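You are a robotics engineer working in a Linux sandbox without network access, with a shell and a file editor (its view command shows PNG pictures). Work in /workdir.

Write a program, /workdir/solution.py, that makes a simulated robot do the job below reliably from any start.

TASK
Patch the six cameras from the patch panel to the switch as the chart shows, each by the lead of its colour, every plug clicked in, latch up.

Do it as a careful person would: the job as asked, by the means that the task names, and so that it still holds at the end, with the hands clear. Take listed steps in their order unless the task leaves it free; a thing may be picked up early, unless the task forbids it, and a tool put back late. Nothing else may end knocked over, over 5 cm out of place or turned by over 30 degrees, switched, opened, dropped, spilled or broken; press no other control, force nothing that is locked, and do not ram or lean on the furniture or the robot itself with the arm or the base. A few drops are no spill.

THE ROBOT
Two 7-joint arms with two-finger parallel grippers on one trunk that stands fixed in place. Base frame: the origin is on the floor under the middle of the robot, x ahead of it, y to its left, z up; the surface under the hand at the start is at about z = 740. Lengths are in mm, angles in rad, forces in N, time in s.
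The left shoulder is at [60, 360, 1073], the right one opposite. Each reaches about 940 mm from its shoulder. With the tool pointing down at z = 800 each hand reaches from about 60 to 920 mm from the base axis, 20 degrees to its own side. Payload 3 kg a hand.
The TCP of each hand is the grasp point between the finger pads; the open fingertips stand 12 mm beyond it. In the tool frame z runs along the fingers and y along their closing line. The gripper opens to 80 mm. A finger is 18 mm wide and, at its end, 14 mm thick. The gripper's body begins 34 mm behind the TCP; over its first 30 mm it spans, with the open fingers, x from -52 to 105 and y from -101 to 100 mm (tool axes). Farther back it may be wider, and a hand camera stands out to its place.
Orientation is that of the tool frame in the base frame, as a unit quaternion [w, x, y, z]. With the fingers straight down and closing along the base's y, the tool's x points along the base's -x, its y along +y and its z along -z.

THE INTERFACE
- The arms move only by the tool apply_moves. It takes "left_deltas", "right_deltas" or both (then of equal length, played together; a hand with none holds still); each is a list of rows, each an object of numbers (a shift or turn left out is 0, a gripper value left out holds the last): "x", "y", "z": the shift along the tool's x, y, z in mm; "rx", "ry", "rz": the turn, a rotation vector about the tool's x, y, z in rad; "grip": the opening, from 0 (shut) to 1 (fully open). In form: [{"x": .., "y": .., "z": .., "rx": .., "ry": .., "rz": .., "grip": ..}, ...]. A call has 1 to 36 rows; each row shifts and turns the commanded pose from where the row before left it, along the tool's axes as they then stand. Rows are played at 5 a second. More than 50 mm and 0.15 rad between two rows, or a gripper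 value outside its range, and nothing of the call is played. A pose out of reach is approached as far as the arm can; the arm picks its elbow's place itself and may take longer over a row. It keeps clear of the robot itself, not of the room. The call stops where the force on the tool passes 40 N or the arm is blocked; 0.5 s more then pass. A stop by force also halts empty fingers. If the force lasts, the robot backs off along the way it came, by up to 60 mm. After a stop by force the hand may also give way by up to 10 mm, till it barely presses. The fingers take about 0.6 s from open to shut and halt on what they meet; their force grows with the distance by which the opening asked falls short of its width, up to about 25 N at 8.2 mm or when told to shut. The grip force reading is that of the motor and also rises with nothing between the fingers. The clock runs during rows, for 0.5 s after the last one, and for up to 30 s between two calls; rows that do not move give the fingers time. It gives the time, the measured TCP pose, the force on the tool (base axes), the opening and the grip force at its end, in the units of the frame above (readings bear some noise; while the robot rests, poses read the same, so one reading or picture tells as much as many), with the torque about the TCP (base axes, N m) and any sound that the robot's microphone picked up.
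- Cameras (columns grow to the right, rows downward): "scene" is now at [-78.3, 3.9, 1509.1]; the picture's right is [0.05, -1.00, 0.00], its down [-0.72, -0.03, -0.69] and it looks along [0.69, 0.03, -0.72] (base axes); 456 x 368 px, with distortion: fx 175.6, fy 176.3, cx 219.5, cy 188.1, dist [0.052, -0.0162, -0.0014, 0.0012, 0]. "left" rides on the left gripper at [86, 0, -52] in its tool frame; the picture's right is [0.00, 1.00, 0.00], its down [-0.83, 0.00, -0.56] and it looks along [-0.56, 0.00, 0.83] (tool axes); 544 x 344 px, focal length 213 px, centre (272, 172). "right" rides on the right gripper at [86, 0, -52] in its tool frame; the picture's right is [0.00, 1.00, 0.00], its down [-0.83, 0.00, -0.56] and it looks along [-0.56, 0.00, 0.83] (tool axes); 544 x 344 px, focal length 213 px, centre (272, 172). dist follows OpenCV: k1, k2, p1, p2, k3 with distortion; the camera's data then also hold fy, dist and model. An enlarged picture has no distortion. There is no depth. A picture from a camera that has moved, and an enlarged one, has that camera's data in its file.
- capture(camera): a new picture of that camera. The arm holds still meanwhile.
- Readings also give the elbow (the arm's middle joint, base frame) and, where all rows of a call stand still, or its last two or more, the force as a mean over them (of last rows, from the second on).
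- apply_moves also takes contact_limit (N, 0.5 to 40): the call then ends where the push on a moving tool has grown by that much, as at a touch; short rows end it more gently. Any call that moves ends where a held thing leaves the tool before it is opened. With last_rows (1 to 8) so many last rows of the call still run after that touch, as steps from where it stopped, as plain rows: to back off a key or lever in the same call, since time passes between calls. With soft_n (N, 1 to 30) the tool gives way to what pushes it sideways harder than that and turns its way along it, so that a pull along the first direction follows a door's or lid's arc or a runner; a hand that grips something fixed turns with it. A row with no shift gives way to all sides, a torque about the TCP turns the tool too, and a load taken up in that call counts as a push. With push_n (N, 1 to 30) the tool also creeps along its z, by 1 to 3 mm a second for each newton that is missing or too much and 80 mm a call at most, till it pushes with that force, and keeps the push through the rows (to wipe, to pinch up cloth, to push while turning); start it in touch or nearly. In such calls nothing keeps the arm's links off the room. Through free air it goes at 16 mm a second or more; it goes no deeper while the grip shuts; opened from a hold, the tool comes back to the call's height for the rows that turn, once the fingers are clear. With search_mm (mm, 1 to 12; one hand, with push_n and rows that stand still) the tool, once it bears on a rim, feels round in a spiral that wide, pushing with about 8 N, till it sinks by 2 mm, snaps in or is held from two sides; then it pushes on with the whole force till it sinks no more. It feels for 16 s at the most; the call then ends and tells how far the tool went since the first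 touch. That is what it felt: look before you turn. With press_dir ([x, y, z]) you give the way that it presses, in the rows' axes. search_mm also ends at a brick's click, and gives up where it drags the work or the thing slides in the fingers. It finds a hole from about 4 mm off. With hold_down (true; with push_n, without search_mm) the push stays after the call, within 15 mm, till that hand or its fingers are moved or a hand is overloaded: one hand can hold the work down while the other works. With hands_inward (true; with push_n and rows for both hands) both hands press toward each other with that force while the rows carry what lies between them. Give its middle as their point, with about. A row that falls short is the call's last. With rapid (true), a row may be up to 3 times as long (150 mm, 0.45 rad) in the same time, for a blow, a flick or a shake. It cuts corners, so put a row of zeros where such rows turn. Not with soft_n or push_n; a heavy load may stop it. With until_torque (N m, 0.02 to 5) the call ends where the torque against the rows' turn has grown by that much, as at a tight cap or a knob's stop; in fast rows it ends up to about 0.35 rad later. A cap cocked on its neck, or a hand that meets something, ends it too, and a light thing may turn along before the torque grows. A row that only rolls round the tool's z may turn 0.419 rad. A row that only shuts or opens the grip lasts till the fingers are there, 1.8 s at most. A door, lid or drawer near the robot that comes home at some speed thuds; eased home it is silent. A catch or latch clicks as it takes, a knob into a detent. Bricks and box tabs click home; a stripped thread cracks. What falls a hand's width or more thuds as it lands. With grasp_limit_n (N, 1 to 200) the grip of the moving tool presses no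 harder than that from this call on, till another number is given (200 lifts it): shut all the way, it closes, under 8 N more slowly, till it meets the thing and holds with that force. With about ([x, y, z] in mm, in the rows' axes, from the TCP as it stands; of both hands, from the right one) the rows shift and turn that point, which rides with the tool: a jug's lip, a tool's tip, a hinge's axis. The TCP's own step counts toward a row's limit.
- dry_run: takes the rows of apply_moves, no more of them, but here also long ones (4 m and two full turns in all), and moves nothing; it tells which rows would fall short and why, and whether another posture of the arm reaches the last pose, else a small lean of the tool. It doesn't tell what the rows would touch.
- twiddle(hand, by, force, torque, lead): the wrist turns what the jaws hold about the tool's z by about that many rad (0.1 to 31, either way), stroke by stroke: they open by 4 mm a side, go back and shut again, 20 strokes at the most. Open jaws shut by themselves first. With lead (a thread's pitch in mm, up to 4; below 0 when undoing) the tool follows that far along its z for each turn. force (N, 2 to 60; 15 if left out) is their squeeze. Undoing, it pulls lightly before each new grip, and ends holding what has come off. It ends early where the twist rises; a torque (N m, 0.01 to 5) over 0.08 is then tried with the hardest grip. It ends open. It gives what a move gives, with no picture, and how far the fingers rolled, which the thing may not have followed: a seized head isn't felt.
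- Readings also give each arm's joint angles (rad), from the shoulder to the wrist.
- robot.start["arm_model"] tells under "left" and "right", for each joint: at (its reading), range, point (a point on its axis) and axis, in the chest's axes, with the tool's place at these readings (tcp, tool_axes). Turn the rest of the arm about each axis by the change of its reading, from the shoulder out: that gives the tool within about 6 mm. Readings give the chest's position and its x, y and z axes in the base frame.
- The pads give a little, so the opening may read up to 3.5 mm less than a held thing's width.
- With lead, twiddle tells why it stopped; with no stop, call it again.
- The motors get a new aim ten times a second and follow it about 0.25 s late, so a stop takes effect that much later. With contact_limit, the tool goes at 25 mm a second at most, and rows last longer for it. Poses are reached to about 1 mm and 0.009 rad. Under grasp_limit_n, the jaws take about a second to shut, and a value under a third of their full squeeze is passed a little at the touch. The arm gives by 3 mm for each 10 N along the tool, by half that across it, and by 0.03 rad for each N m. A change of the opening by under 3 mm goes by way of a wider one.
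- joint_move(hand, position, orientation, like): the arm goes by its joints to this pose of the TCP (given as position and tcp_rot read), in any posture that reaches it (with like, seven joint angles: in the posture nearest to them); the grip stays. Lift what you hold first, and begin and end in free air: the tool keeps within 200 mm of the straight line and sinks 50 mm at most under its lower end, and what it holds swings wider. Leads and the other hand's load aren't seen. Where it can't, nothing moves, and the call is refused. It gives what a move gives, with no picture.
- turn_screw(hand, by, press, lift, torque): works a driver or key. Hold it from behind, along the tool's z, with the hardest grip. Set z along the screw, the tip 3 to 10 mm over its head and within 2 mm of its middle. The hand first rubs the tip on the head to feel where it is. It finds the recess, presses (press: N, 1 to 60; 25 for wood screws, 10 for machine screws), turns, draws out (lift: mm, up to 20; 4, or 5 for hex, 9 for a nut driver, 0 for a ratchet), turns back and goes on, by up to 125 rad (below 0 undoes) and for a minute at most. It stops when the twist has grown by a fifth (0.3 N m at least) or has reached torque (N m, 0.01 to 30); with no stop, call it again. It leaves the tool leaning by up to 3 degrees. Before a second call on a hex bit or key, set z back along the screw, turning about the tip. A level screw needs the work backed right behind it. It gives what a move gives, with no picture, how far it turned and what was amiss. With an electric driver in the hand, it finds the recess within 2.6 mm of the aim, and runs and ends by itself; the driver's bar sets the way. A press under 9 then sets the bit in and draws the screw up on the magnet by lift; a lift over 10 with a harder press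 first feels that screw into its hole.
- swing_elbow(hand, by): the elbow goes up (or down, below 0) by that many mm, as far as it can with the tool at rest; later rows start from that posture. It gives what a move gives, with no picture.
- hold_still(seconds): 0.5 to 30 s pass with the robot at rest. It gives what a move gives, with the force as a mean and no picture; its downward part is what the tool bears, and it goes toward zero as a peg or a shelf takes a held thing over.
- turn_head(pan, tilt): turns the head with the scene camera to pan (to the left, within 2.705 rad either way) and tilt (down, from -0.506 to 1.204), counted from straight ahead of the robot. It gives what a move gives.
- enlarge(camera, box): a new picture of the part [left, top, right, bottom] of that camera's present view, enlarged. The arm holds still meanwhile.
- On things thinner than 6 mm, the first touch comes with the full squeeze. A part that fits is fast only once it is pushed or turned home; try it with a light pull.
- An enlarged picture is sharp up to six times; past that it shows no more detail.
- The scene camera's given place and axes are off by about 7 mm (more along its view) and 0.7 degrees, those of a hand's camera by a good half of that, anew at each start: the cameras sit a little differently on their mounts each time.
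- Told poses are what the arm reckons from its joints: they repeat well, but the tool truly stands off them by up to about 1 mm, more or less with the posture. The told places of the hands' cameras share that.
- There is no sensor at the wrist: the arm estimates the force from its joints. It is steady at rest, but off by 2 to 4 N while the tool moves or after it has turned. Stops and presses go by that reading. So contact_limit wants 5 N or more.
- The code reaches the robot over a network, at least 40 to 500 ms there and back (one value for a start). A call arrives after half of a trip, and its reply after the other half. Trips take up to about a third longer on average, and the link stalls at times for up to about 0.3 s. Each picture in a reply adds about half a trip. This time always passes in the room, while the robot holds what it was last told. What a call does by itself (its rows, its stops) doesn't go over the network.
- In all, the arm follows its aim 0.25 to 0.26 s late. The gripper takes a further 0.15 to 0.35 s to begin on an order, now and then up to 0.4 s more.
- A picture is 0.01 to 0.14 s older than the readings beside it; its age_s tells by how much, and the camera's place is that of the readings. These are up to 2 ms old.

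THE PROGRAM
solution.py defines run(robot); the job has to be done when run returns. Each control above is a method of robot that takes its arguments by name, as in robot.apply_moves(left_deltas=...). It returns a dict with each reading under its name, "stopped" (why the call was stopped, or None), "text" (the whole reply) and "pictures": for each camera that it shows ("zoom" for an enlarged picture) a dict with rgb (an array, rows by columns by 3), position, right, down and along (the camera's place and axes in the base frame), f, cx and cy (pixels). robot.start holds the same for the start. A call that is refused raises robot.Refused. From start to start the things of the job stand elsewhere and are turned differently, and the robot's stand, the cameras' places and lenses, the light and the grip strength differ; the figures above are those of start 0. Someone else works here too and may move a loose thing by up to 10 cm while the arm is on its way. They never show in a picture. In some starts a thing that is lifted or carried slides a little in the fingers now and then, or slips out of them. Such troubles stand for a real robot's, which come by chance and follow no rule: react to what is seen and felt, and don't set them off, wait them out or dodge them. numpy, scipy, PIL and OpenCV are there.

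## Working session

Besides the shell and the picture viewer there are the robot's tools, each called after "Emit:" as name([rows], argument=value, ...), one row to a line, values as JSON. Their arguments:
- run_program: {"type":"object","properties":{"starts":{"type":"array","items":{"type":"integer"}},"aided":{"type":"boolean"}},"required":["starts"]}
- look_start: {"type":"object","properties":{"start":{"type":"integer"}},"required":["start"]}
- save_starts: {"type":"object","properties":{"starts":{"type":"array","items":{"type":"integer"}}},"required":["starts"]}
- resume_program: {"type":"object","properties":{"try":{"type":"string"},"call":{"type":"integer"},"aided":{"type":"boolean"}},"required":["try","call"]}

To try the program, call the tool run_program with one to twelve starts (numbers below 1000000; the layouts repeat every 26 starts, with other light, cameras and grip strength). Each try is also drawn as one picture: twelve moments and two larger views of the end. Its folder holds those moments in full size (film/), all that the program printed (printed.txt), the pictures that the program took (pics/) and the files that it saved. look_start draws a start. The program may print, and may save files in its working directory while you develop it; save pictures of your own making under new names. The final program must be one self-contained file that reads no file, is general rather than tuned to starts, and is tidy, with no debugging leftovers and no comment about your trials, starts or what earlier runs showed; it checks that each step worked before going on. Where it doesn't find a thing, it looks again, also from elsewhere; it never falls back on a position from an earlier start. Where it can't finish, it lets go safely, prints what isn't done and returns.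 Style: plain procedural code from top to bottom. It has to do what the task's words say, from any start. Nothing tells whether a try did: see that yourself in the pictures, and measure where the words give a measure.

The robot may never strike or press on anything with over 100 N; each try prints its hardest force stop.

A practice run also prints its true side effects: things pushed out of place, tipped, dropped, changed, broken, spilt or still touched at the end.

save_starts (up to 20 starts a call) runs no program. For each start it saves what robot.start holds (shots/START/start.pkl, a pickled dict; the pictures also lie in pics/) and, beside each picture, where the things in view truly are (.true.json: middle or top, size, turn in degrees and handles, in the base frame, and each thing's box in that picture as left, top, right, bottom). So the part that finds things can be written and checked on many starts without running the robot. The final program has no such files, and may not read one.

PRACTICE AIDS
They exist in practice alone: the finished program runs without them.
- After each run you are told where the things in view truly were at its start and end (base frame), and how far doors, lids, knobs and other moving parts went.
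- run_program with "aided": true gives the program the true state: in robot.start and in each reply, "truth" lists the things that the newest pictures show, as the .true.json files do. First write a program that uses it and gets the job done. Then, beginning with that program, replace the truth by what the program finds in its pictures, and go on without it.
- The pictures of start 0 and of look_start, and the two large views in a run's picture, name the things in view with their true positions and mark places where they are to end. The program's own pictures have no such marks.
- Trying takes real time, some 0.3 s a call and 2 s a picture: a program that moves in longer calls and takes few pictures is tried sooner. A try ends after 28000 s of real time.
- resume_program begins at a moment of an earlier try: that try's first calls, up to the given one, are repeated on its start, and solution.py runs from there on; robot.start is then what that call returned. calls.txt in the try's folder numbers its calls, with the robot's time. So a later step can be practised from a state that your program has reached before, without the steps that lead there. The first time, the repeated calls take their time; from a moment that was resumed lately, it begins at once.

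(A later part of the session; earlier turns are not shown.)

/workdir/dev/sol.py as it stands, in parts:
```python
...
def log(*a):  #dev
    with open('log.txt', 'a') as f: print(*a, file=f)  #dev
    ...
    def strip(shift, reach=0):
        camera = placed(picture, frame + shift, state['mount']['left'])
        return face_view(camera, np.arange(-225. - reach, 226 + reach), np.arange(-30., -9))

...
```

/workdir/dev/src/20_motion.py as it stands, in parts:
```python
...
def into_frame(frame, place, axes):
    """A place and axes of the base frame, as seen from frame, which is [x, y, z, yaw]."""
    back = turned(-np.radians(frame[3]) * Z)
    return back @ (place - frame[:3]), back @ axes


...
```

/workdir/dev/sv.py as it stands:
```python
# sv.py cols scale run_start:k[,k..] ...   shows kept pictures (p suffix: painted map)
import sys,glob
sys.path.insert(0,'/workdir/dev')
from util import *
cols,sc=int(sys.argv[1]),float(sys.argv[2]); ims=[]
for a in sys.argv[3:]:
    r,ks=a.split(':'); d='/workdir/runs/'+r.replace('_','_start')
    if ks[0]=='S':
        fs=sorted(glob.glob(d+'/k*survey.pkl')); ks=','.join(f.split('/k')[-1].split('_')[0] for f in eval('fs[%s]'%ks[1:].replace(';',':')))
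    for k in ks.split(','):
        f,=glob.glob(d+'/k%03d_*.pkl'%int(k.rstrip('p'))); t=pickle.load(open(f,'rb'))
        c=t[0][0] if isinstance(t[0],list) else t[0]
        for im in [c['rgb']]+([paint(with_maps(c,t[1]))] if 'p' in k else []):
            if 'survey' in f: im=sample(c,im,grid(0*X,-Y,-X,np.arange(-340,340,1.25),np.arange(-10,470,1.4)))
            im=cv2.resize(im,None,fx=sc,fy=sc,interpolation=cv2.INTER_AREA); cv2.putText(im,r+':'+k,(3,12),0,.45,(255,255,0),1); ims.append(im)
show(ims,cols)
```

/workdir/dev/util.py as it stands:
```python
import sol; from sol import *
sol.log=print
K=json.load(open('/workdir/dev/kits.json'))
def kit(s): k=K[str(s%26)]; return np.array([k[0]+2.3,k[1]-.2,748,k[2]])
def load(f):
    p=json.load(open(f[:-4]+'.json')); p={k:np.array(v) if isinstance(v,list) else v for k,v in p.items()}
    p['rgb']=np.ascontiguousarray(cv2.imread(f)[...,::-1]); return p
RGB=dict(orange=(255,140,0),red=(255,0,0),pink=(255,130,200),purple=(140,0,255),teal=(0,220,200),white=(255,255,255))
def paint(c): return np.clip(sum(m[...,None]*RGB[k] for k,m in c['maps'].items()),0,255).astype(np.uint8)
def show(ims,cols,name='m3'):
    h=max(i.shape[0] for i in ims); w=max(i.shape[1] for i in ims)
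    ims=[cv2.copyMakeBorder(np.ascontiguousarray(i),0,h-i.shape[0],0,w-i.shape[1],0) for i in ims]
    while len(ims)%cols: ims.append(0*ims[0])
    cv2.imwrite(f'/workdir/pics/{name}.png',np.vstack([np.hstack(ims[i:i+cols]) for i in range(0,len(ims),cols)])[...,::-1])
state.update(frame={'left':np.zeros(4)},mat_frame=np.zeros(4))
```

Emit:
run_program(starts=[3,5,9,7,12,18], aided=true)

```text
start 3: the program ran to its end; ended at 1122 s after 570 calls; force stops 0; side effects: none; picture: runs/017_start3/film.png
truly, at the start (base frame, mm): orange patch lead middle [603.0, -316.0, 751.0]; first orange patch plug middle [583.0, -174.0, 753.0], turned -1.0 degrees; second orange patch plug middle [625.0, -175.0, 753.0], turned -1.0 degrees; purple patch lead middle [537.0, 71.0, 751.0]; first purple patch plug middle [515.0, -70.0, 753.0], turned 179.0 degrees; second purple patch plug middle [557.0, -71.0, 753.0], turned 179.0 degrees; red patch lead middle [673.0, -317.0, 751.0]; first red patch plug middle [653.0, -175.0, 753.0], turned -1.0 degrees; second red patch plug middle [695.0, -176.0, 753.0], turned -1.0 degrees; white patch lead middle [607.0, 70.0, 751.0]; first white patch plug middle [585.0, -71.0, 753.0], turned 179.0 degrees; second white patch plug middle [627.0, -72.0, 753.0], turned 179.0 degrees; pink patch lead middle [678.0, 69.0, 751.0]; first pink patch plug middle [655.0, -72.0, 753.0], turned 179.0 degrees; second pink patch plug middle [697.0, -72.0, 753.0], turned 179.0 degrees; teal patch lead middle [533.0, -315.0, 751.0]
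truly, at the end (base frame, mm): orange patch lead middle [611.0, -42.0, 770.0]; first orange patch plug middle [745.0, 68.0, 786.0], turned -91.0 degrees; second orange patch plug middle [742.0, -148.0, 786.0], turned -91.0 degrees; purple patch lead middle [614.0, -77.0, 774.0]; first purple patch plug middle [741.0, -204.0, 786.0], turned -91.0 degrees; second purple patch plug middle [744.0, 40.0, 786.0], turned -91.0 degrees; red patch lead middle [606.0, -56.0, 766.0]; first red patch plug middle [744.0, 12.0, 786.0], turned -91.0 degrees; second red patch plug middle [742.0, -120.0, 786.0], turned -91.0 degrees; white patch lead middle [614.0, -135.0, 770.0]; first white patch plug middle [740.0, -260.0, 786.0], turned -91.0 degrees; second white patch plug middle [744.0, -16.0, 786.0], turned -91.0 degrees; pink patch lead middle [605.0, -102.0, 766.0]; first pink patch plug middle [742.0, -176.0, 786.0], turned -91.0 degrees; second pink patch plug middle [743.0, -44.0, 786.0], turned -91.0 degrees; teal patch lead middle [610.0, -182.0, 769.0]
Not done: the white lead is not in panel jack 4, counted from the left.

start 5: the program ran to its end; ended at 986 s after 549 calls; force stops 0; side effects: none; picture: runs/017_start5/film.png
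truly, at the start (base frame, mm): orange patch lead middle [640.0, -122.0, 751.0]; first orange patch plug middle [626.0, 20.0, 753.0], turned -3.0 degrees; second orange patch plug middle [668.0, 18.0, 753.0], turned -3.0 degrees; purple patch lead middle [588.0, 267.0, 751.0]; first purple patch plug middle [561.0, 126.0, 753.0], turned 177.0 degrees; second purple patch plug middle [603.0, 124.0, 753.0], turned 177.0 degrees; red patch lead middle [710.0, -126.0, 751.0]; first red patch plug middle [696.0, 17.0, 753.0], turned -3.0 degrees; second red patch plug middle [738.0, 15.0, 753.0], turned -3.0 degrees; white patch lead middle [658.0, 263.0, 751.0]; first white patch plug middle [631.0, 123.0, 753.0], turned 177.0 degrees; second white patch plug middle [673.0, 121.0, 753.0], turned 177.0 degrees; pink patch lead middle [728.0, 260.0, 751.0]; first pink patch plug middle [701.0, 120.0, 753.0], turned 177.0 degrees; second pink patch plug middle [743.0, 118.0, 753.0], turned 177.0 degrees; teal patch lead middle [570.0, -119.0, 751.0]
truly, at the end (base frame, mm): orange patch lead middle [659.0, 152.0, 771.0]; first orange patch plug middle [795.0, 256.0, 786.0], turned -93.0 degrees; second orange patch plug middle [785.0, 40.0, 786.0], turned -93.0 degrees; purple patch lead middle [660.0, 113.0, 774.0]; first purple patch plug middle [783.0, -16.0, 786.0], turned -93.0 degrees; second purple patch plug middle [794.0, 228.0, 786.0], turned -93.0 degrees; red patch lead middle [652.0, 137.0, 767.0]; first red patch plug middle [793.0, 200.0, 786.0], turned -93.0 degrees; second red patch plug middle [787.0, 68.0, 786.0], turned -93.0 degrees; white patch lead middle [658.0, 57.0, 770.0]; first white patch plug middle [780.0, -72.0, 786.0], turned -93.0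 degrees; second white patch plug middle [791.0, 172.0, 786.0], turned -93.0 degrees; pink patch lead middle [650.0, 92.0, 766.0]; first pink patch plug middle [784.0, 12.0, 786.0], turned -93.0 degrees; second pink patch plug middle [790.0, 144.0, 786.0], turned -93.0 degrees; teal patch lead middle [653.0, 11.0, 770.0]
All six leads are patched; every plug is fast and shows in its jack.

start 9: the program ran to its end; ended at 1751 s after 879 calls; force stops 0; side effects: none; picture: runs/017_start9/film.png
truly, at the start (base frame, mm): orange patch lead middle [592.0, -329.0, 751.0]; first orange patch plug middle [573.0, -187.0, 753.0], turned -1.0 degrees; second orange patch plug middle [615.0, -188.0, 753.0], turned -1.0 degrees; purple patch lead middle [527.0, 58.0, 751.0]; first purple patch plug middle [504.0, -83.0, 753.0], turned 179.0 degrees; second purple patch plug middle [546.0, -83.0, 753.0], turned 179.0 degrees; red patch lead middle [662.0, -330.0, 751.0]; first red patch plug middle [643.0, -188.0, 753.0], turned -1.0 degrees; second red patch plug middle [685.0, -189.0, 753.0], turned -1.0 degrees; white patch lead middle [597.0, 57.0, 751.0]; first white patch plug middle [574.0, -84.0, 753.0], turned 179.0 degrees; second white patch plug middle [616.0, -84.0, 753.0], turned 179.0 degrees; pink patch lead middle [667.0, 56.0, 751.0]; first pink patch plug middle [644.0, -85.0, 753.0], turned 179.0 degrees; second pink patch plug middle [686.0, -85.0, 753.0], turned 179.0 degrees; teal patch lead middle [522.0, -328.0, 751.0]
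truly, at the end (base frame, mm): orange patch lead middle [601.0, -50.0, 772.0]; first orange patch plug middle [734.0, 55.0, 786.0], turned -91.0 degrees; second orange patch plug middle [731.0, -161.0, 786.0], turned -91.0 degrees; purple patch lead middle [562.0, 37.0, 752.0]; first purple patch plug middle [517.0, -94.0, 756.0], turned -24.0 degrees; second purple patch plug middle [535.0, -101.0, 755.0], turned -10.0 degrees; red patch lead middle [595.0, -75.0, 767.0]; first red patch plug middle [733.0, -1.0, 786.0], turned -91.0 degrees; second red patch plug middle [731.0, -133.0, 786.0], turned -91.0 degrees; white patch lead middle [561.0, 64.0, 752.0]; first white patch plug middle [558.0, -83.0, 753.0], turned 178.0 degrees; second white patch plug middle [447.0, -18.0, 745.0], turned 126.0 degrees; pink patch lead middle [594.0, -113.0, 769.0]; first pink patch plug middle [730.0, -189.0, 786.0], turned -91.0 degrees; second pink patch plug middle [732.0, -57.0, 786.0], turned -91.0 degrees; teal patch lead middle [599.0, -197.0, 769.0]
Not done: the purple lead is not in panel jack 2, counted from the left.
Not done: the white lead is not in panel jack 4, counted from the left.
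Not done: the purple lead is not in switch port 4, counted from the left.
Not done: the white lead is not in switch port 6, counted from the left.

start 7: the program ran to its end; ended at 1200 s after 566 calls; force stops 0; side effects: none; picture: runs/017_start7/film.png
truly, at the start (base frame, mm): orange patch lead middle [603.0, -281.0, 751.0]; first orange patch plug middle [582.0, -140.0, 753.0], turned 0.0 degrees; second orange patch plug middle [624.0, -140.0, 753.0], turned 0.0 degrees; purple patch lead middle [531.0, 105.0, 751.0]; first purple patch plug middle [511.0, -37.0, 753.0], turned -180.0 degrees; second purple patch plug middle [553.0, -37.0, 753.0], turned -180.0 degrees; red patch lead middle [673.0, -281.0, 751.0]; first red patch plug middle [652.0, -140.0, 753.0], turned 0.0 degrees; second red patch plug middle [694.0, -140.0, 753.0], turned 0.0 degrees; white patch lead middle [601.0, 105.0, 751.0]; first white patch plug middle [581.0, -37.0, 753.0], turned -180.0 degrees; second white patch plug middle [623.0, -36.0, 753.0], turned -180.0 degrees; pink patch lead middle [671.0, 105.0, 751.0]; first pink patch plug middle [651.0, -36.0, 753.0], turned -180.0 degrees; second pink patch plug middle [693.0, -36.0, 753.0], turned -180.0 degrees; teal patch lead middle [533.0, -282.0, 751.0]
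truly, at the end (base frame, mm): orange patch lead middle [609.0, -10.0, 770.0]; first orange patch plug middle [739.0, 105.0, 786.0], turned -90.0 degrees; second orange patch plug middle [740.0, -111.0, 786.0], turned -90.0 degrees; purple patch lead middle [611.0, -37.0, 774.0]; first purple patch plug middle [740.0, -167.0, 786.0], turned -90.0 degrees; second purple patch plug middle [739.0, 77.0, 786.0], turned -90.0 degrees; red patch lead middle [602.0, -21.0, 767.0]; first red patch plug middle [739.0, 49.0, 786.0], turned -90.0 degrees; second red patch plug middle [739.0, -83.0, 786.0], turned -90.0 degrees; white patch lead middle [611.0, -101.0, 770.0]; first white patch plug middle [740.0, -223.0, 786.0], turned -90.0 degrees; second white patch plug middle [739.0, 21.0, 786.0], turned -90.0 degrees; pink patch lead middle [602.0, -67.0, 767.0]; first pink patch plug middle [740.0, -139.0, 786.0], turned -90.0 degrees; second pink patch plug middle [739.0, -7.0, 786.0], turned -90.0 degrees; teal patch lead middle [609.0, -149.0, 769.0]
All six leads are patched; every plug is fast and shows in its jack.

start 12: the program ran to its end; ended at 1150 s after 562 calls; force stops 0; side effects: none; picture: runs/017_start12/film.png
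truly, at the start (base frame, mm): orange patch lead middle [609.0, -213.0, 751.0]; first orange patch plug middle [590.0, -71.0, 753.0], turned -1.0 degrees; second orange patch plug middle [632.0, -71.0, 753.0], turned -1.0 degrees; purple patch lead middle [544.0, 175.0, 751.0]; first purple patch plug middle [521.0, 34.0, 753.0], turned 179.0 degrees; second purple patch plug middle [563.0, 33.0, 753.0], turned 179.0 degrees; red patch lead middle [679.0, -213.0, 751.0]; first red patch plug middle [660.0, -72.0, 753.0], turned -1.0 degrees; second red patch plug middle [702.0, -72.0, 753.0], turned -1.0 degrees; white patch lead middle [614.0, 174.0, 751.0]; first white patch plug middle [591.0, 33.0, 753.0], turned 179.0 degrees; second white patch plug middle [633.0, 32.0, 753.0], turned 179.0 degrees; pink patch lead middle [684.0, 173.0, 751.0]; first pink patch plug middle [661.0, 32.0, 753.0], turned 179.0 degrees; second pink patch plug middle [703.0, 31.0, 753.0], turned 179.0 degrees; teal patch lead middle [539.0, -212.0, 751.0]
truly, at the end (base frame, mm): orange patch lead middle [619.0, 59.0, 769.0]; first orange patch plug middle [751.0, 171.0, 786.0], turned -91.0 degrees; second orange patch plug middle [748.0, -45.0, 786.0], turned -91.0 degrees; purple patch lead middle [622.0, 33.0, 774.0]; first purple patch plug middle [748.0, -101.0, 786.0], turned -91.0 degrees; second purple patch plug middle [751.0, 143.0, 786.0], turned -91.0 degrees; red patch lead middle [612.0, 48.0, 767.0]; first red patch plug middle [751.0, 115.0, 786.0], turned -91.0 degrees; second red patch plug middle [749.0, -17.0, 786.0], turned -91.0 degrees; white patch lead middle [620.0, -33.0, 770.0]; first white patch plug middle [747.0, -157.0, 786.0], turned -91.0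 degrees; second white patch plug middle [750.0, 87.0, 786.0], turned -91.0 degrees; pink patch lead middle [612.0, 2.0, 766.0]; first pink patch plug middle [748.0, -73.0, 786.0], turned -91.0 degrees; second pink patch plug middle [750.0, 59.0, 786.0], turned -91.0 degrees; teal patch lead middle [617.0, -80.0, 769.0]
All six leads are patched; every plug is fast and shows in its jack.

start 18: the program ran to its end; ended at 1739 s after 815 calls; force stops 0; side effects: none; picture: runs/017_start18/film.png
truly, at the start (base frame, mm): orange patch lead middle [594.0, -215.0, 751.0]; first orange patch plug middle [577.0, -72.0, 753.0], turned -2.0 degrees; second orange patch plug middle [619.0, -74.0, 753.0], turned -2.0 degrees; purple patch lead middle [536.0, 174.0, 751.0]; first purple patch plug middle [511.0, 33.0, 753.0], turned 178.0 degrees; second purple patch plug middle [553.0, 32.0, 753.0], turned 178.0 degrees; red patch lead middle [664.0, -217.0, 751.0]; first red patch plug middle [647.0, -75.0, 753.0], turned -2.0 degrees; second red patch plug middle [689.0, -76.0, 753.0], turned -2.0 degrees; white patch lead middle [606.0, 172.0, 751.0]; first white patch plug middle [581.0, 31.0, 753.0], turned 178.0 degrees; second white patch plug middle [623.0, 30.0, 753.0], turned 178.0 degrees; pink patch lead middle [676.0, 169.0, 751.0]; first pink patch plug middle [650.0, 29.0, 753.0], turned 178.0 degrees; second pink patch plug middle [692.0, 27.0, 753.0], turned 178.0 degrees; teal patch lead middle [524.0, -212.0, 751.0]
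truly, at the end (base frame, mm): orange patch lead middle [503.0, -156.0, 749.0]; first orange patch plug middle [362.0, -130.0, 745.0], turned 67.0 degrees; second orange patch plug middle [375.0, -97.0, 745.0], turned 82.0 degrees; purple patch lead middle [585.0, -10.0, 773.0]; first purple patch plug middle [725.0, -118.0, 786.0], turned -84.0 degrees; second purple patch plug middle [700.0, 125.0, 786.0], turned -84.0 degrees; red patch lead middle [574.0, 12.0, 766.0]; first red patch plug middle [703.0, 97.0, 786.0], turned -84.0 degrees; second red patch plug middle [717.0, -35.0, 786.0], turned -84.0 degrees; white patch lead middle [531.0, 117.0, 766.0]; first white patch plug middle [359.0, 57.0, 748.0], turned 105.0 degrees; second white patch plug middle [706.0, 69.0, 786.0], turned -84.0 degrees; pink patch lead middle [579.0, -39.0, 767.0]; first pink patch plug middle [723.0, -90.0, 786.0], turned -84.0 degrees; second pink patch plug middle [709.0, 41.0, 786.0], turned -84.0 degrees; teal patch lead middle [594.0, -117.0, 768.0]
Not done: the orange lead is not in panel jack 1, counted from the left.
Not done: the white lead is not in panel jack 4, counted from the left.
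Not done: the orange lead is not in switch port 2, counted from the left.
Not done: the white lead is not in switch port 6, counted from the left.
```

```bash
cd /workdir/dev; python3 slides.py '017*'; cat > story.py <<'E'
import sys,re,glob
for d in sorted(glob.glob('/workdir/runs/%s'%sys.argv[1].replace('_','_start'))):
    out=[]
    for l in open(d+'/log.txt'):
        w=l.split()
        if l[:5]=='PATCH': out.append('| %s%s@%.0f'%(w[1][:2],l.split('[')[1].split(']')[0].replace(' ',''),float(w[-1])))
        elif l[:5]=='SPREA': out.append('s'+w[1][:2])
        elif l[:5] in('CHECK','END ['): out.append('| '+w[0]+'@%.0f'%float(w[-1]))
        elif l.startswith('  inspected'):
            f=float(l.split('fit')[1].split()[0])
            if f<.45: out.append('fit%.0f'%(100*f))
        elif l.startswith('  cable') and '|' in ''.join(out): out.append('LAY')
        elif l.startswith('  FELT') and 'True' not in l: out.append('x')
        elif 'FAILED to take' in l: out.append('NOTAKE')
        elif 'FAILED to plug' in l: out.append('NOPLUG(%s)'%w[6])
        elif 'CAUGHT' in l or 'INJECT' in l or 'UNWIND' in l: out.append(l.strip())
        elif 'FOLLOW' in l:
            v=[float(a) for a in re.findall(r'-?[\d.]+',l)]
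            if max(map(abs,v[:4]))>1 or v[4]<.9: out.append('FOLLOW%s'%v)
        elif 'in jack' in l:
            v=[float(a) for a in re.findall(r'-?[\d.]+',l)]
            if v[1]<-3 or v[4]<.45: out.append('jack%d(%d,%.2f)'%(v[0],v[1],v[4]))
        elif 'hold None' in l: out.append('NOHOLD')
        elif 'thud' in l: out.append('thud')
        elif 'left the tool' in l: out.append('SLIP')
        elif 'passed its limit' in l: out.append('FORCE')
        elif 'out of reach' in l: out.append('OOR')
        elif 'blocked' in l: out.append('BLOCKED')
    print(d[14:],' '.join(out)); print()
E
python3 story.py '017*'
```

```text
017_start12 0 0 0 3 0 0 0 0 0 3 0 0
017_start18 0 0 0 0 0 0X 0 0 0 0
017_start3 0 0 0 0 0 0 0 0 0 0 0 0
017_start5 0 0 0 0 0 0 0 0 0 0 0 0
017_start7 2 0 0 0 0 0 0 2 0 0 0 0
017_start9 0 0 0 0 0 0 0 0
017_start12 ste ste sor sor sre sre spu spu swh swh spi spi | pi4,8@383 | pi8@430 | re2,6@476 | re2@518 LAY | re2@555 | wh3,11@605 | wh11@650 | or0,7@697 | or0@740 LAY | or0@770 LAY | or0@811 | te5,12@867 | te5@917 | pu1,9@966 | pu9@1009 | CHECK@1058 | END@1150

017_start18 ste ste sor sor sre sre spu spu swh swh spi spi | pi4,8@350 | pi8@394 | re2,6@437 | re2@474 LAY | re2@507 | wh3,11@552 CAUGHT CAUGHT CAUGHT | wh11@749 NOHOLD | wh11@761 NOHOLD fit-19 | wh11@776 x x x x NOPLUG(12.7) FOLLOW[-19.4, -11.4, 0.0, 7.8, 0.98] | wh11@918 fit34 LAY | wh11@959 NOHOLD fit-12 | wh11@978 fit0 | wh11@1003 fit21 | wh11@1032 fit8 | wh11@1059 fit-16 | or0,7@1088 LAY | or0,7@1117 LAY | or0,7@1145 LAY | or0,7@1172 LAY | or0,7@1200 LAY | or0,7@1229 LAY | or0,7@1256 LAY | or0,7@1289 LAY | or0,7@1322 LAY | or0,7@1352 LAY | te5,12@1386 BLOCKED BLOCKED | te5@1435 LAY | te5@1468 | pu1,9@1513 LAY | pu1,9@1546 | pu9@1586 | CHECK@1630 jack0(2,-0.54) jack3(-6,0.60) x jack7(2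,-0.52) jack11(2,-0.38) | END@1739

017_start3 ste ste sor sor sre sre spu spu swh swh spi spi | pi4,8@354 | pi8@402 | re2,6@450 | re2@491 LAY | re2@529 | wh3,11@576 | wh11@617 | or0,7@663 | or0@704 LAY | or0@732 LAY | or0@770 | te5,12@824 | te5@871 | pu1,9@919 | pu9@960 | CHECK@1007 jack3(-6,0.68) x | END@1122

017_start5 ste ste sor sor sre sre spu spu swh swh spi spi | pi4,8@330 | pi8@372 | re2,6@413 | re2@455 LAY | re2@494 | wh3,11@538 | wh11@578 | or0,7@621 | or0@662 LAY | or0@695 | te5,12@743 | te5@788 | pu1,9@830 | pu9@869 | CHECK@911 | END@986

017_start7 ste ste sor sor sre sre spu spu swh swh spi spi | pi4,8@396 NOPLUG(12.4) | pi4,8@447 | pi8@499 | re2,6@553 | re2@597 LAY | re2@637 | wh3,11@688 | wh11@733 | or0,7@783 | or0@827 LAY | or0@864 | te5,12@920 | te5@969 | pu1,9@1017 | pu9@1060 | CHECK@1108 | END@1200

017_start9 ste ste sor sor sre sre spu spu swh swh spi spi | pi4,8@362 LAY | pi4,8@392 LAY | pi4,8@418 | pi8@457 LAY | pi8@491 LAY | pi8@537 | re2,6@589 | re2@631 LAY | re2@668 | wh3,11@718 fit28 LAY | wh3,11@761 fit29 LAY | wh3,11@803 fit29 LAY | wh3,11@844 fit28 LAY | wh3,11@885 fit31 LAY | wh3,11@928 fit33 LAY | wh3,11@970 fit30 LAY | wh3,11@1009 fit29 LAY | wh3,11@1051 fit26 LAY | wh3,11@1092 fit30 LAY | or0,7@1140 | or0@1186 LAY | or0@1222 | te5,12@1273 | te5@1322 | pu1,9@1374 fit24 | pu1,9@1387 fit40 LAY | pu1,9@1427 fit32 LAY | pu1,9@1457 fit34 LAY | pu1,9@1486 fit32 LAY | pu1,9@1516 fit32 LAY | pu1,9@1546 fit32 LAY | pu1,9@1577 fit33 LAY | pu1,9@1607 fit31 LAY | pu1,9@1637 fit32 LAY | CHECK@1666 jack1(2,-0.59) jack3(2,-0.41) jack9(2,-0.56) jack11(2,-0.38) | END@1750
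```

```bash
cd /workdir/dev; python3 seg.py 017_18 572 762 f | head -40; python3 seg.py 017_18 1386 1435 f | grep -B2 -A2 blocked; python3 seg.py 017_9 205 362 s | cut -c1-150; python3 sv.py 4 0.68 '017_9:S1;4' '017_9:S11;12' '017_18:S7;10' '017_18:S-14;-13' 
```

```text
 l 574.4 [-41 108 100 0 8] F[2 0 1] w 12.7
 l 576.4 [-41 108 46 0 8] F[3 -0 1] w 12.7
 l 577.9 [-32 108 46 -0 8] F[-2 0 0] w 12.7
 l 582.3 [-32 108 46 -0 8] err[20 0 -1 0 -0] F[-3 -0 0] w 12.7 ['the left : [12.0, 0.1, -0.3]', 'heard: snap', 'stop 1: it sank| is n
 l 584.0 [-18 108 45 0 8] err[5 0 -0 -0 -0] F[0 -0 0] w 12.7 ["stop 5: CONTACT'"]
 FELT left yaw 0 click True off [ 2.5 0.3 -0.4 0.1 -0.4] pulled 0.0 w 12.7
 l 584.8 [-13 108 45 0 8] F[1 -1 0] w 12.7
 DONE width 12.7 12.7 at jack True
 l 586.1 [-13 108 45 0 8] F[0 -0 -0] w 16.3
 l 587.3 [-13 108 63 0 8] err[0 0 -18 -0 -0] F[0 -1 0] w 14.6 ["stop 3: CONTACT'"]
 CAUGHT
 l 727.5 [-13 108 45 0 8] F[-1 1 0] w 14.8
 l 728.7 [-13 108 63 0 8] err[-0 0 -18 0 -0] F[-1 0 -0] w 14.6 ["stop 3: CONTACT'"]
 CAUGHT
 l 730.1 [-13 108 46 0 8] F[-1 1 -0] w 14.8
 l 731.4 [-13 108 63 0 8] err[-0 -0 -17 -0 0] F[-0 -0 0] w 14.6 ["stop 4: CONTACT'"]
 CAUGHT
 l 734.0 [-13 108 46 0 8] F[-4 -0 1] w 14.6
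 l 738.6 [-13 108 63 0 8] err[1 0 -4 -0 -0] F[2 -2 -13] w 14.6
 l 745.4 [-12 108 62 0 8] err[-1 -0 -6 -0 -0] F[-4 -0 -11] w 16.3
 l 746.7 [-13 108 56 -0 8] F[-3 0 -11] w 16.3
 l 748.7 [-13 108 100 -0 8] err[2 -1 3 1 0] F[3 -2 -15] w 17.1
PATCH white [11] t 748.7
 l 752.4 [-250 -0 300 -90 -22] err[-2 0 5 0 0] F[-2 2 -1] w 69.5
 seen white 0.70 [-32 95 10] 0.69 [-15 198 100] 0.63 [-348 139 -160] 0.55 [-13 149 -90]
 l 756.5 [-200 400 250 -0 -0] err[-1 -0 4 -0 0] F[0 -0 1] w 69.5
 hold None jack 11
 l 759.4 [-42 58 125 10 -0] F[0 1 0] w 69.5
 l 761.0 [-54 127 125 10 -0] F[0 0 -0] w 69.5
 inspected white [-48.4 93.9 36.5 8.5 0. 2.9] fit 0.84 guess [-32.9 95. 10. ] TRUE err [ 0.1 0.3 -1.2] dyaw 0.8 tilt 0 h 10
PATCH white [11] t 761.0
SPREAD purple t 227.2
 inspected purple [-239.4 55.3 5. -90. 0. 0. ] fit 0.78 guess [-238.7 55.1 -90. ] TRUE err [ 0.1 -2.4 -1. ] dyaw 0.3 tilt 0 h 10
 cable 12 [ 0 1 2 3 4 5 6 7 8 9 10] [-239.4 87.3 5. -90. ]
SPREAD purple t 254.0
 inspected purple [-183.7 39.1 5. -90.5 18. -41.9] fit 0.69 guess [-195.8 56.6 -90. ] TRUE err [-1.4 11. -2.9] dyaw -158.2 tilt 1 h 11
 cable 16 [18 10 6 5 4 5 6 7 8 9 10 11 12 13 14] [-189.1 93.3 2.5 -78.5]
SPREAD white t 273.9
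 inspected white [-164.5 54.2 5. -85.5 0. 0. ] fit 0.65 guess [-167.7 58.1 -90. ] TRUE err [ 1. -2.3 -1. ] dyaw 0.8 tilt 1 h 10
 cable 13 [25 31 31 31 31 30 29 27 27 28 25 21] [-171.2 151.9 3.5 -88.5]
SPREAD white t 291.9
 inspected white [-127.4 55.3 5.4 -89.3 0. 0. ] fit 0.67 guess [-126.2 56.6 -90. ] TRUE err [ 0.5 -2.4 -0.6] dyaw 1.0 tilt 0 h 10
 cable 12 [ 0 1 2 3 4 5 6 7 8 9 10] [-127.5 87.3 5.4 -92.3]
SPREAD pink t 315.0
 inspected pink [-98.9 55.2 5.4 -90.7 0. 0. ] fit 0.85 guess [-98.1 55.1 -80. ] TRUE err [ 0. -2. -0.6] dyaw -0.5 tilt 0 h 10
 cable 12 [100 101 102 103 104 105 106 107 108 109 110] [-98.5 87.2 3.9 -90.7]
SPREAD pink t 337.3
 inspected pink [-57.4 55.1 5. -90. 0. 0. ] fit 0.85 guess [-56.6 56.6 -90. ] TRUE err [ 0.6 -2.4 -1. ] dyaw 0.3 tilt 0 h 10
 cable 12 [100 101 102 103 104 105 106 107 108 109 110] [-57.4 87.1 5. -90. ]
```

View /workdir/pics/m3.png

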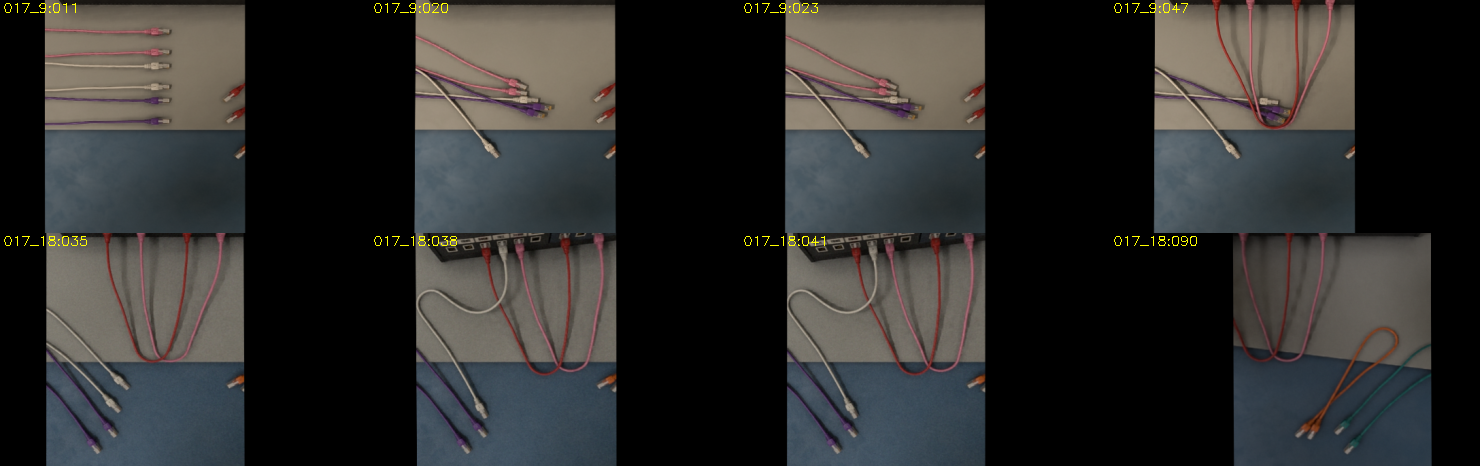

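```bash
cd /workdir/dev; python3 - <<'E'
import re,glob
for d in sorted(glob.glob('/workdir/runs/017*')):
    L=open(d+'/log.txt').read().split('\n'); out=[]
    for i,l in enumerate(L):
        if l.startswith('  DONE'):
            ms=[re.match(r'    (\w+) t ([\d.]+) aim (\[.*?\]) err (\[.*?\]) F (\[.*?\]) w (\S+)',x) for x in (L[i-1],L[i+1],L[i+2])]
            out.append('%s>%s>%s(%.1f)'%(ms[0][6][1:],ms[1][6][1:],ms[2][6][1:],float(ms[1][2])-float(ms[0][2])))
    print(d[14:],*out[2:11])
E
python3 seg.py 017_9 227 292 fq | cut -c1-170; grep -n '58[3-7]\.' ../runs/017_start18/calls.txt | cut -c1-200
```

```text
017_start12 2.4>4.0>4.0(1.6) 2.4>4.0>4.0(1.5) 2.4>3.6>3.3(1.6) 2.4>4.0>4.0(1.6) 2.4>3.8>3.8(2.1) 2.4>3.6>3.6(1.5) 2.4>3.3>3.1(1.7) 2.4>3.6>3.6(1.6) 2.4>3.8>3.8(2.1)
017_start18 2.7>3.9>3.9(1.4) 2.7>3.7>3.7(1.6) 2.7>6.3>4.6(1.3) 2.5>3.7>3.7(1.5) 2.7>4.1>3.9(1.3) 2.7>4.1>4.1(1.4) 2.7>3.5>3.1(1.3)
017_start3 2.4>3.6>3.6(1.4) 2.4>3.4>3.4(1.7) 2.4>3.6>3.6(1.4) 2.4>4.0>4.0(1.6) 2.4>3.4>3.2(1.4) 2.4>3.6>3.4(1.6) 2.4>3.6>3.6(1.6) 2.4>4.0>3.6(1.7) 2.4>3.6>3.8(1.4)
017_start5 2.6>3.6>3.6(1.6) 2.6>3.3>3.3(1.5) 2.6>3.3>3.3(1.4) 2.6>3.6>3.6(1.4) 2.6>3.6>3.3(1.5) 2.6>3.9>3.9(1.5) 2.6>3.9>3.9(1.4) 2.6>3.9>3.9(1.5) 2.6>3.6>3.3(1.5)
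017_start7 2.6>3.9>3.9(1.6) 2.6>3.8>3.8(1.6) 2.6>3.4>3.4(1.7) 2.6>3.4>3.4(1.6) 2.6>3.4>3.4(2.1) 2.6>3.9>3.9(1.6) 2.6>3.9>3.9(1.5) 2.6>3.9>3.9(1.7) 2.6>3.4>3.4(1.6)
017_start9 2.5>3.8>3.8(1.5) 2.5>3.8>3.8(1.5) 2.5>3.8>4.1(1.6) 2.5>3.8>3.8(1.5) 2.5>4.1>4.1(1.6) 2.5>3.4>3.4(1.7)
 l 227.2 [-250 0 300 -90 -22] F[1 -2 -0] w 69.8 [ 0.8 0.6 0.2 1.3 -0.4 1.6 -0.6]
SPREAD purple t 227.2
 l 233.5 [-274 70 125 -90 0] F[2 -2 1] w 69.8 [ 0.5 0.4 0.3 2.1 -0.2 0.7 -0.6]
 l 235.7 [-204 70 125 -90 -0] F[1 -2 -0] w 69.8 [ 0.5 0.5 0.3 1.9 -0.2 0.8 -0.7]
 inspected purple [-239.4 55.3 5. -90. 0. 0. ] fit 0.78 guess [-238.7 55.1 -90. ] TRUE err [ 0.1 -2.4 -1. ] dyaw 0.3 tilt 0 h 10
 cable 12 [ 0 1 2 3 4 5 6 7 8 9 10] [-239.4 87.3 5. -90. ]
 l 239.1 [-239 87 100 -90 -0] F[1 -1 0] w 14.4 [ 0.5 0.5 0.3 2. -0.2 0.6 -0.7]
 l 240.7 [-239 87 35 -90 -0] F[2 -2 0] w 14.4 [ 0.5 0.6 0.2 2. -0.2 0.5 -0.7]
 l 242.9 [-239 87 13 -90 -0] F[-1 0 -1] w 14.4 [ 0.5 0.7 0.2 2. -0.3 0.5 -0.7]
 l 244.3 [-239 87 13 -90 -0] F[-1 0 -1] w 2.9 [ 0.5 0.7 0.2 2. -0.3 0.5 -0.7]
 l 247.7 [-416 194 8 -149 0] F[1 0 -1] w 2.9 [ 0.4 0.4 0.3 2.6 -0.7 0.2 -1.3]
 l 249.0 [-416 194 8 -149 0] F[2 0 -1] w 25.9 [ 0.4 0.4 0.3 2.6 -0.7 0.2 -1.3]
 l 250.8 [-416 194 26 -149 0] F[0 -1 0] w 25.9 [ 0.3 0.4 0.4 2.6 -0.6 0.2 -1.3]
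 l 252.4 [-415 194 26 -149 0] F[0 -1 -0] w 70.1 [ 0.3 0.4 0.4 2.6 -0.6 0.2 -1.3]
 l 254.0 [-415 194 100 -149 0] F[-2 0 -0] w 70.1 [ 0.1 0.1 0.7 2.7 -0.1 0.4 -1.7]
SPREAD purple t 254.0
 l 256.8 [-231 72 125 -90 0] F[-2 2 0] w 70.1 [ 0.4 0.5 0.4 2. -0.3 0.7 -0.6]
 l 258.9 [-161 72 125 -90 0] F[-1 1 0] w 70.1 [ 0.4 0.6 0.4 1.7 -0.3 0.8 -0.7]
 inspected purple [-183.7 39.1 5. -90.5 18. -41.9] fit 0.69 guess [-195.8 56.6 -90. ] TRUE err [-1.4 11. -2.9] dyaw -158.2 tilt 1 h 11
 cable 16 [18 10 6 5 4 5 6 7 8 9 10 11 12 13 14] [-189.1 93.3 2.5 -78.5]
 l 262.5 [-189 93 100 -78 0] F[-2 1 1] w 14.4 [ 0.4 0.6 0.3 1.9 -0.3 0.7 -0.5]
 l 264.1 [-189 93 35 -78 -0] F[-2 0 0] w 14.4 [ 0.4 0.7 0.3 1.8 -0.3 0.6 -0.5]
 l 266.6 [-189 93 13 -78 -0] err[0 -1 7 0 -0] F[-2 2 5] w 14.1 [ 0.4 0.8 0.3 1.8 -0.3 0.6 -0.5] ["stop 7: CONTACT'"]
 l 268.6 [-189 92 20 -78 -0] F[-1 0 1] w 26.2 [ 0.4 0.8 0.3 1.8 -0.3 0.6 -0.5]
 l 270.4 [-189 92 38 -78 -0] F[-0 -0 -1] w 26.2 [ 0.4 0.7 0.3 1.8 -0.3 0.6 -0.5]
 l 272.3 [-189 93 37 -78 0] F[-0 -1 -0] w 69.4 [ 0.4 0.7 0.3 1.8 -0.3 0.6 -0.5]
 l 273.9 [-189 93 100 -78 -0] F[-0 -1 0] w 69.4 [ 0.4 0.6 0.3 1.9 -0.3 0.7 -0.5]
SPREAD white t 273.9
 l 275.5 [-203 73 125 -90 -0] F[-1 0 1] w 69.4 [ 0.4 0.6 0.4 1.9 -0.3 0.8 -0.7]
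 l 277.5 [-133 73 125 -90 0] F[1 -1 0] w 69.4 [ 0.4 0.7 0.4 1.6 -0.3 0.9 -0.7]
 inspected white [-164.5 54.2 5. -85.5 0. 0. ] fit 0.65 guess [-167.7 58.1 -90. ] TRUE err [ 1. -2.3 -1. ] dyaw 0.8 tilt 1 h 10
 cable 13 [25 31 31 31 31 30 29 27 27 28 25 21] [-171.2 151.9 3.5 -88.5]
 l 281.1 [-171 152 100 -88 -0] F[0 -0 -0] w 14.1 [ 0.2 0.6 0.4 2. -0.3 0.7 -0.8]
 l 282.7 [-171 152 35 -88 -0] F[0 -1 1] w 14.1 [ 0.3 0.7 0.3 1.9 -0.4 0.6 -0.7]
 l 285.2 [-171 152 13 -88 -0] err[-1 0 4 0 0] F[-1 1 1] w 14.1 [ 0.3 0.7 0.3 1.9 -0.4 0.6 -0.7] ["stop 7: CONTACT'"]
 l 286.4 [-172 152 17 -88 0] F[-1 0 -0] w 26.2 [ 0.3 0.7 0.3 1.9 -0.4 0.6 -0.7]
 l 288.2 [-172 152 35 -88 0] F[0 -0 -0] w 26.2 [ 0.3 0.7 0.3 1.9 -0.4 0.6 -0.7]
 l 290.3 [-172 152 35 -88 0] F[1 -1 -0] w 69.8 [ 0.3 0.7 0.3 1.9 -0.4 0.6 -0.7]
 l 291.9 [-171 152 100 -88 0] F[0 -1 -1] w 69.8 [ 0.2 0.6 0.4 2. -0.3 0.7 -0.8]
SPREAD white t 291.9
314:314 584.0 s apply_moves
315:315 584.8 s apply_moves
316:316 586.1 s apply_moves
317:317 587.3 s apply_moves
723:723 1583.1 s apply_moves
724:724 1584.7 s apply_moves
725:725 1586.0 s apply_moves
```

```bash
cd /workdir/dev; python3 sv.py 3 0.9 017_9:13,14,21,24,48,51; grep -h -A5 '^  cable' ../runs/017_start*/log.txt | grep -o ' w [2-4]\.[0-9]' | sort | uniq -c | tr '\n' ' '
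```

```text
     11  w 2.8       8  w 2.9      14  w 3.0      24  w 3.2      31  w 3.4       9  w 3.5      16  w 3.6      14  w 3.7       2  w 3.8      17  w 4.0 
```

View /workdir/pics/m3.png

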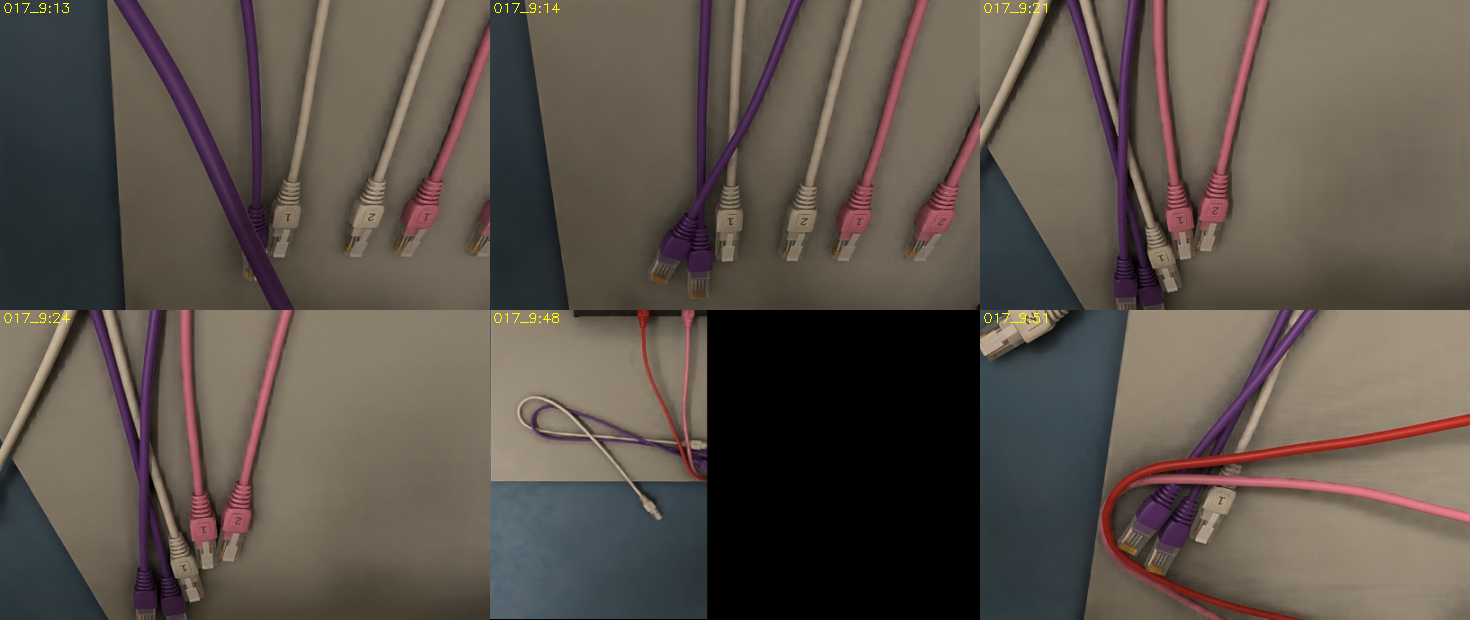

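```bash
cd /workdir/dev; ls ../runs/017_start9/pics | sed 's/.*_//' | sort | uniq -c; ls ../runs/017_start9/film; python3 - <<'E'
from util import *
ims=[]
for k in ('013_inspect_purple','014_inspect_white'):
    cams,grey,fr,truth,guess=pickle.load(open('/workdir/runs/017_start9/k%s.pkl'%k,'rb'))
    ims+=[c['rgb'] for c in cams]
    for t in truth:
        if 'purple patch plug' in t['name']: print(k,into_frame(fr,np.array(t['centre']),np.eye(3))[0],t['yaw'],t['tilt'],t['foot_top_z'])
    print([c['eye'] for c in cams])
show(ims[:2],2)
E
python3 seg.py 014_5 280 306 f | cut -c1-150; python3 seg.py 014_2 345 369 f | cut -c1-150
```

```text
      1 left.json
      1 left.png
      1 right.json
      1 right.png
      1 scene.json
      1 scene.png
    206 zoom.json
    206 zoom.png
00_0s.png
01_63s.png
02_119s.png
03_169s.png
04_269s.png
05_420s.png
06_646s.png
07_838s.png
08_1035s.png
09_1209s.png
10_1488s.png
11_1751s.png
013_inspect_purple [-194.7   34.4    9. ] -23.0 91 [750.0, 761.0]
013_inspect_purple [-176.6   26.7    8. ] 1.0 96 [748.0, 763.0]
[array([-236.9,  161. ,  180.6]), array([-166.4,  161. ,  181.2])]
014_inspect_white [-190.8   36.5    9. ] -23.0 90 [750.0, 761.0]
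014_inspect_white [-175.6   26.7    8. ] 1.0 96 [748.0, 763.0]
[array([-207.9,  163.8,  180.5]), array([-138. ,  163.6,  180.3])]
 l 280.8 [-189 -97 100 -44 -8] F[0 3 -2] w 22.1
 l 283.2 [-189 -97 14 -44 -8] F[-1 0 -0] w 22.1
 l 284.4 [-189 -97 14 -45 -8] F[-1 -0 -0] w 12.6
 l 290.5 [-40 4 100 -180 -8] F[-0 2 -1] w 12.6
 held match 0.23 (0, 19)
 FAILED to plug in; width 12.6
 l 291.9 [-153 2 100 -180 -8] F[0 3 -1] w 12.6
 l 295.9 [-153 2 18 -180 -8] F[2 -0 2] w 12.6
 l 297.2 [-153 2 18 -180 -8] F[2 -0 1] w 16.0
 l 299.0 [-152 2 115 -180 -8] F[-0 -1 0] w 15.6
PATCH red [2, 6] t 299.0
 l 304.8 [-230 400 250 -0 0] F[-1 -3 -0] w 15.6 ['heard: thud']
 r 347.2 [-184 -92 14 132 8] F[1 -0 0] w 21.8
 r 348.5 [-184 -92 14 131 8] F[1 -0 1] w 12.6
 r 355.6 [-41 4 100 -0 8] F[0 -0 1] w 12.6
 held match 0.17 (6, 12)
 FAILED to plug in; width 12.6
 r 357.9 [-153 2 100 0 8] F[2 1 -1] w 12.6
 r 362.3 [-153 2 17 -0 8] F[-0 0 0] w 12.6
 r 364.0 [-153 2 18 0 8] F[-0 0 0] w 16.6
 r 366.1 [-154 3 115 0 8] F[-0 1 -2] w 16.6
PATCH red [2, 6] t 366.1
 r 368.1 [-250 0 300 90 -22] err[69 0 -130 -63 22] F[-0 -0 -2] w 15.5 ['heard: thud', 'stop 6: the held thing left the tool| is now the meas
 seen red 0.71 [-215 55 110] 0.40 [-102 -150 -180] 0.40 [-233 -111 160] 0.38 [-145 -40 140] 0.37 [ -55 -109 90]
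```

View /workdir/pics/m3.png

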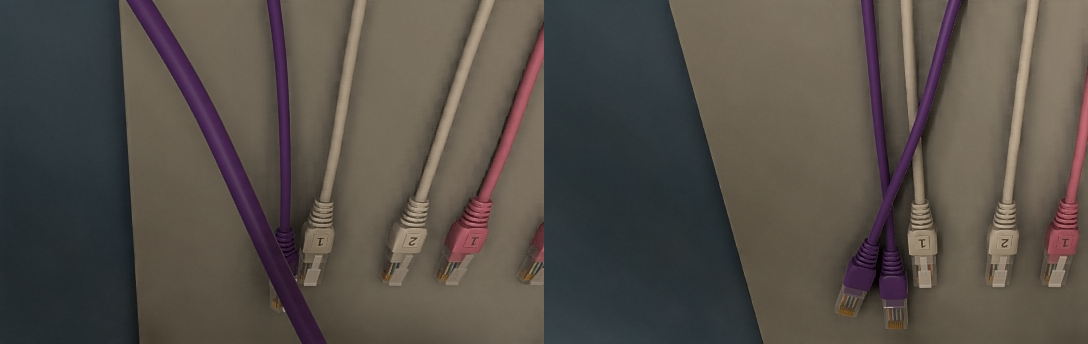

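```bash
cd /workdir; for d in runs/016_start{0,1,130} runs/017*; do echo -n "${d:5} "; for c in 'purple \[1, 9' 'teal \[5, 12' 'white \[3, 11'; do grep -m1 -A6 "^PATCH $c" $d/log.txt | grep -m1 seen | sed 's/  */ /g' | cut -d']' -f1,2 | tr '\n' ' '; done; echo; done
```

```text
016_start0  seen purple 0.81 [-418 174 -150] 0.78 [-386 148 -150  seen teal 0.85 [-422 -181 150] 0.84 [-392 -160 150  seen white 0.66 [-292 124 -140] 0.62 [-333 132 -140 
016_start1  seen purple 0.81 [-421 172 -150] 0.78 [-391 150 -150  seen teal 0.84 [-425 -175 150] 0.83 [-395 -146 150  seen white 0.64 [-295 125 -140] 0.61 [-341 136 -140 
016_start130  seen purple 0.79 [-424 177 -150] 0.77 [-389 156 -150  seen teal 0.84 [-389 -151 150] 0.82 [-422 -176 150  seen white 0.61 [-291 124 -140] 0.59 [-339 138 -140 
017_start12  seen purple 0.79 [-424 177 -150] 0.77 [-388 156 -150  seen teal 0.86 [-386 -154 150] 0.84 [-421 -176 150  seen white 0.67 [-295 121 -140] 0.63 [-336 133 -140 
017_start18  seen purple 0.74 [-374 237 -160] 0.72 [-350 219 -160  seen teal 0.83 [-385 -90 140] 0.80 [-422 -108 140  seen white 0.65 [-291 122 -140] 0.63 [-339 138 -140 
017_start3  seen purple 0.80 [-422 175 -150] 0.80 [-392 150 -150  seen teal 0.86 [-389 -155 150] 0.84 [-421 -179 150  seen white 0.67 [-294 123 -140] 0.61 [-336 133 -140 
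017_start5  seen purple 0.81 [-421 172 -150] 0.76 [-392 144 -150  seen teal 0.85 [-386 -151 150] 0.83 [-419 -175 150  seen white 0.66 [-292 124 -140] 0.63 [-333 132 -140 
017_start7  seen purple 0.79 [-422 178 -150] 0.78 [-388 156 -150  seen teal 0.85 [-421 -176 150] 0.83 [-389 -155 150  seen white 0.66 [-294 123 -140] 0.61 [-335 133 -140 
017_start9  seen purple 0.51 [-225 43 150] 0.46 [-157 214 80  seen teal 0.85 [-422 -175 150] 0.84 [-389 -158 150  seen white 0.61 [-295 119 -150] 0.45 [-198 58 -100 
```

```bash
cd /workdir/dev; python3 - <<'E'
from util import *
g,pads,s=pickle.load(open('/workdir/runs/017_start9/k001_cal_left.pkl','rb'))
a=pads[0]['rgb']; b=load('/workdir/start0/pics/000_left.png')['rgb']
f=lambda x:np.uint8(255*(x/255.)**.55)
show([cv2.resize(f(a[150:,:200]),None,fx=3,fy=3,interpolation=cv2.INTER_CUBIC),cv2.resize(f(a[150:,-200:]),None,fx=3,fy=3,interpolation=cv2.INTER_CUBIC)],2)
E
```

```text
(no output)
```

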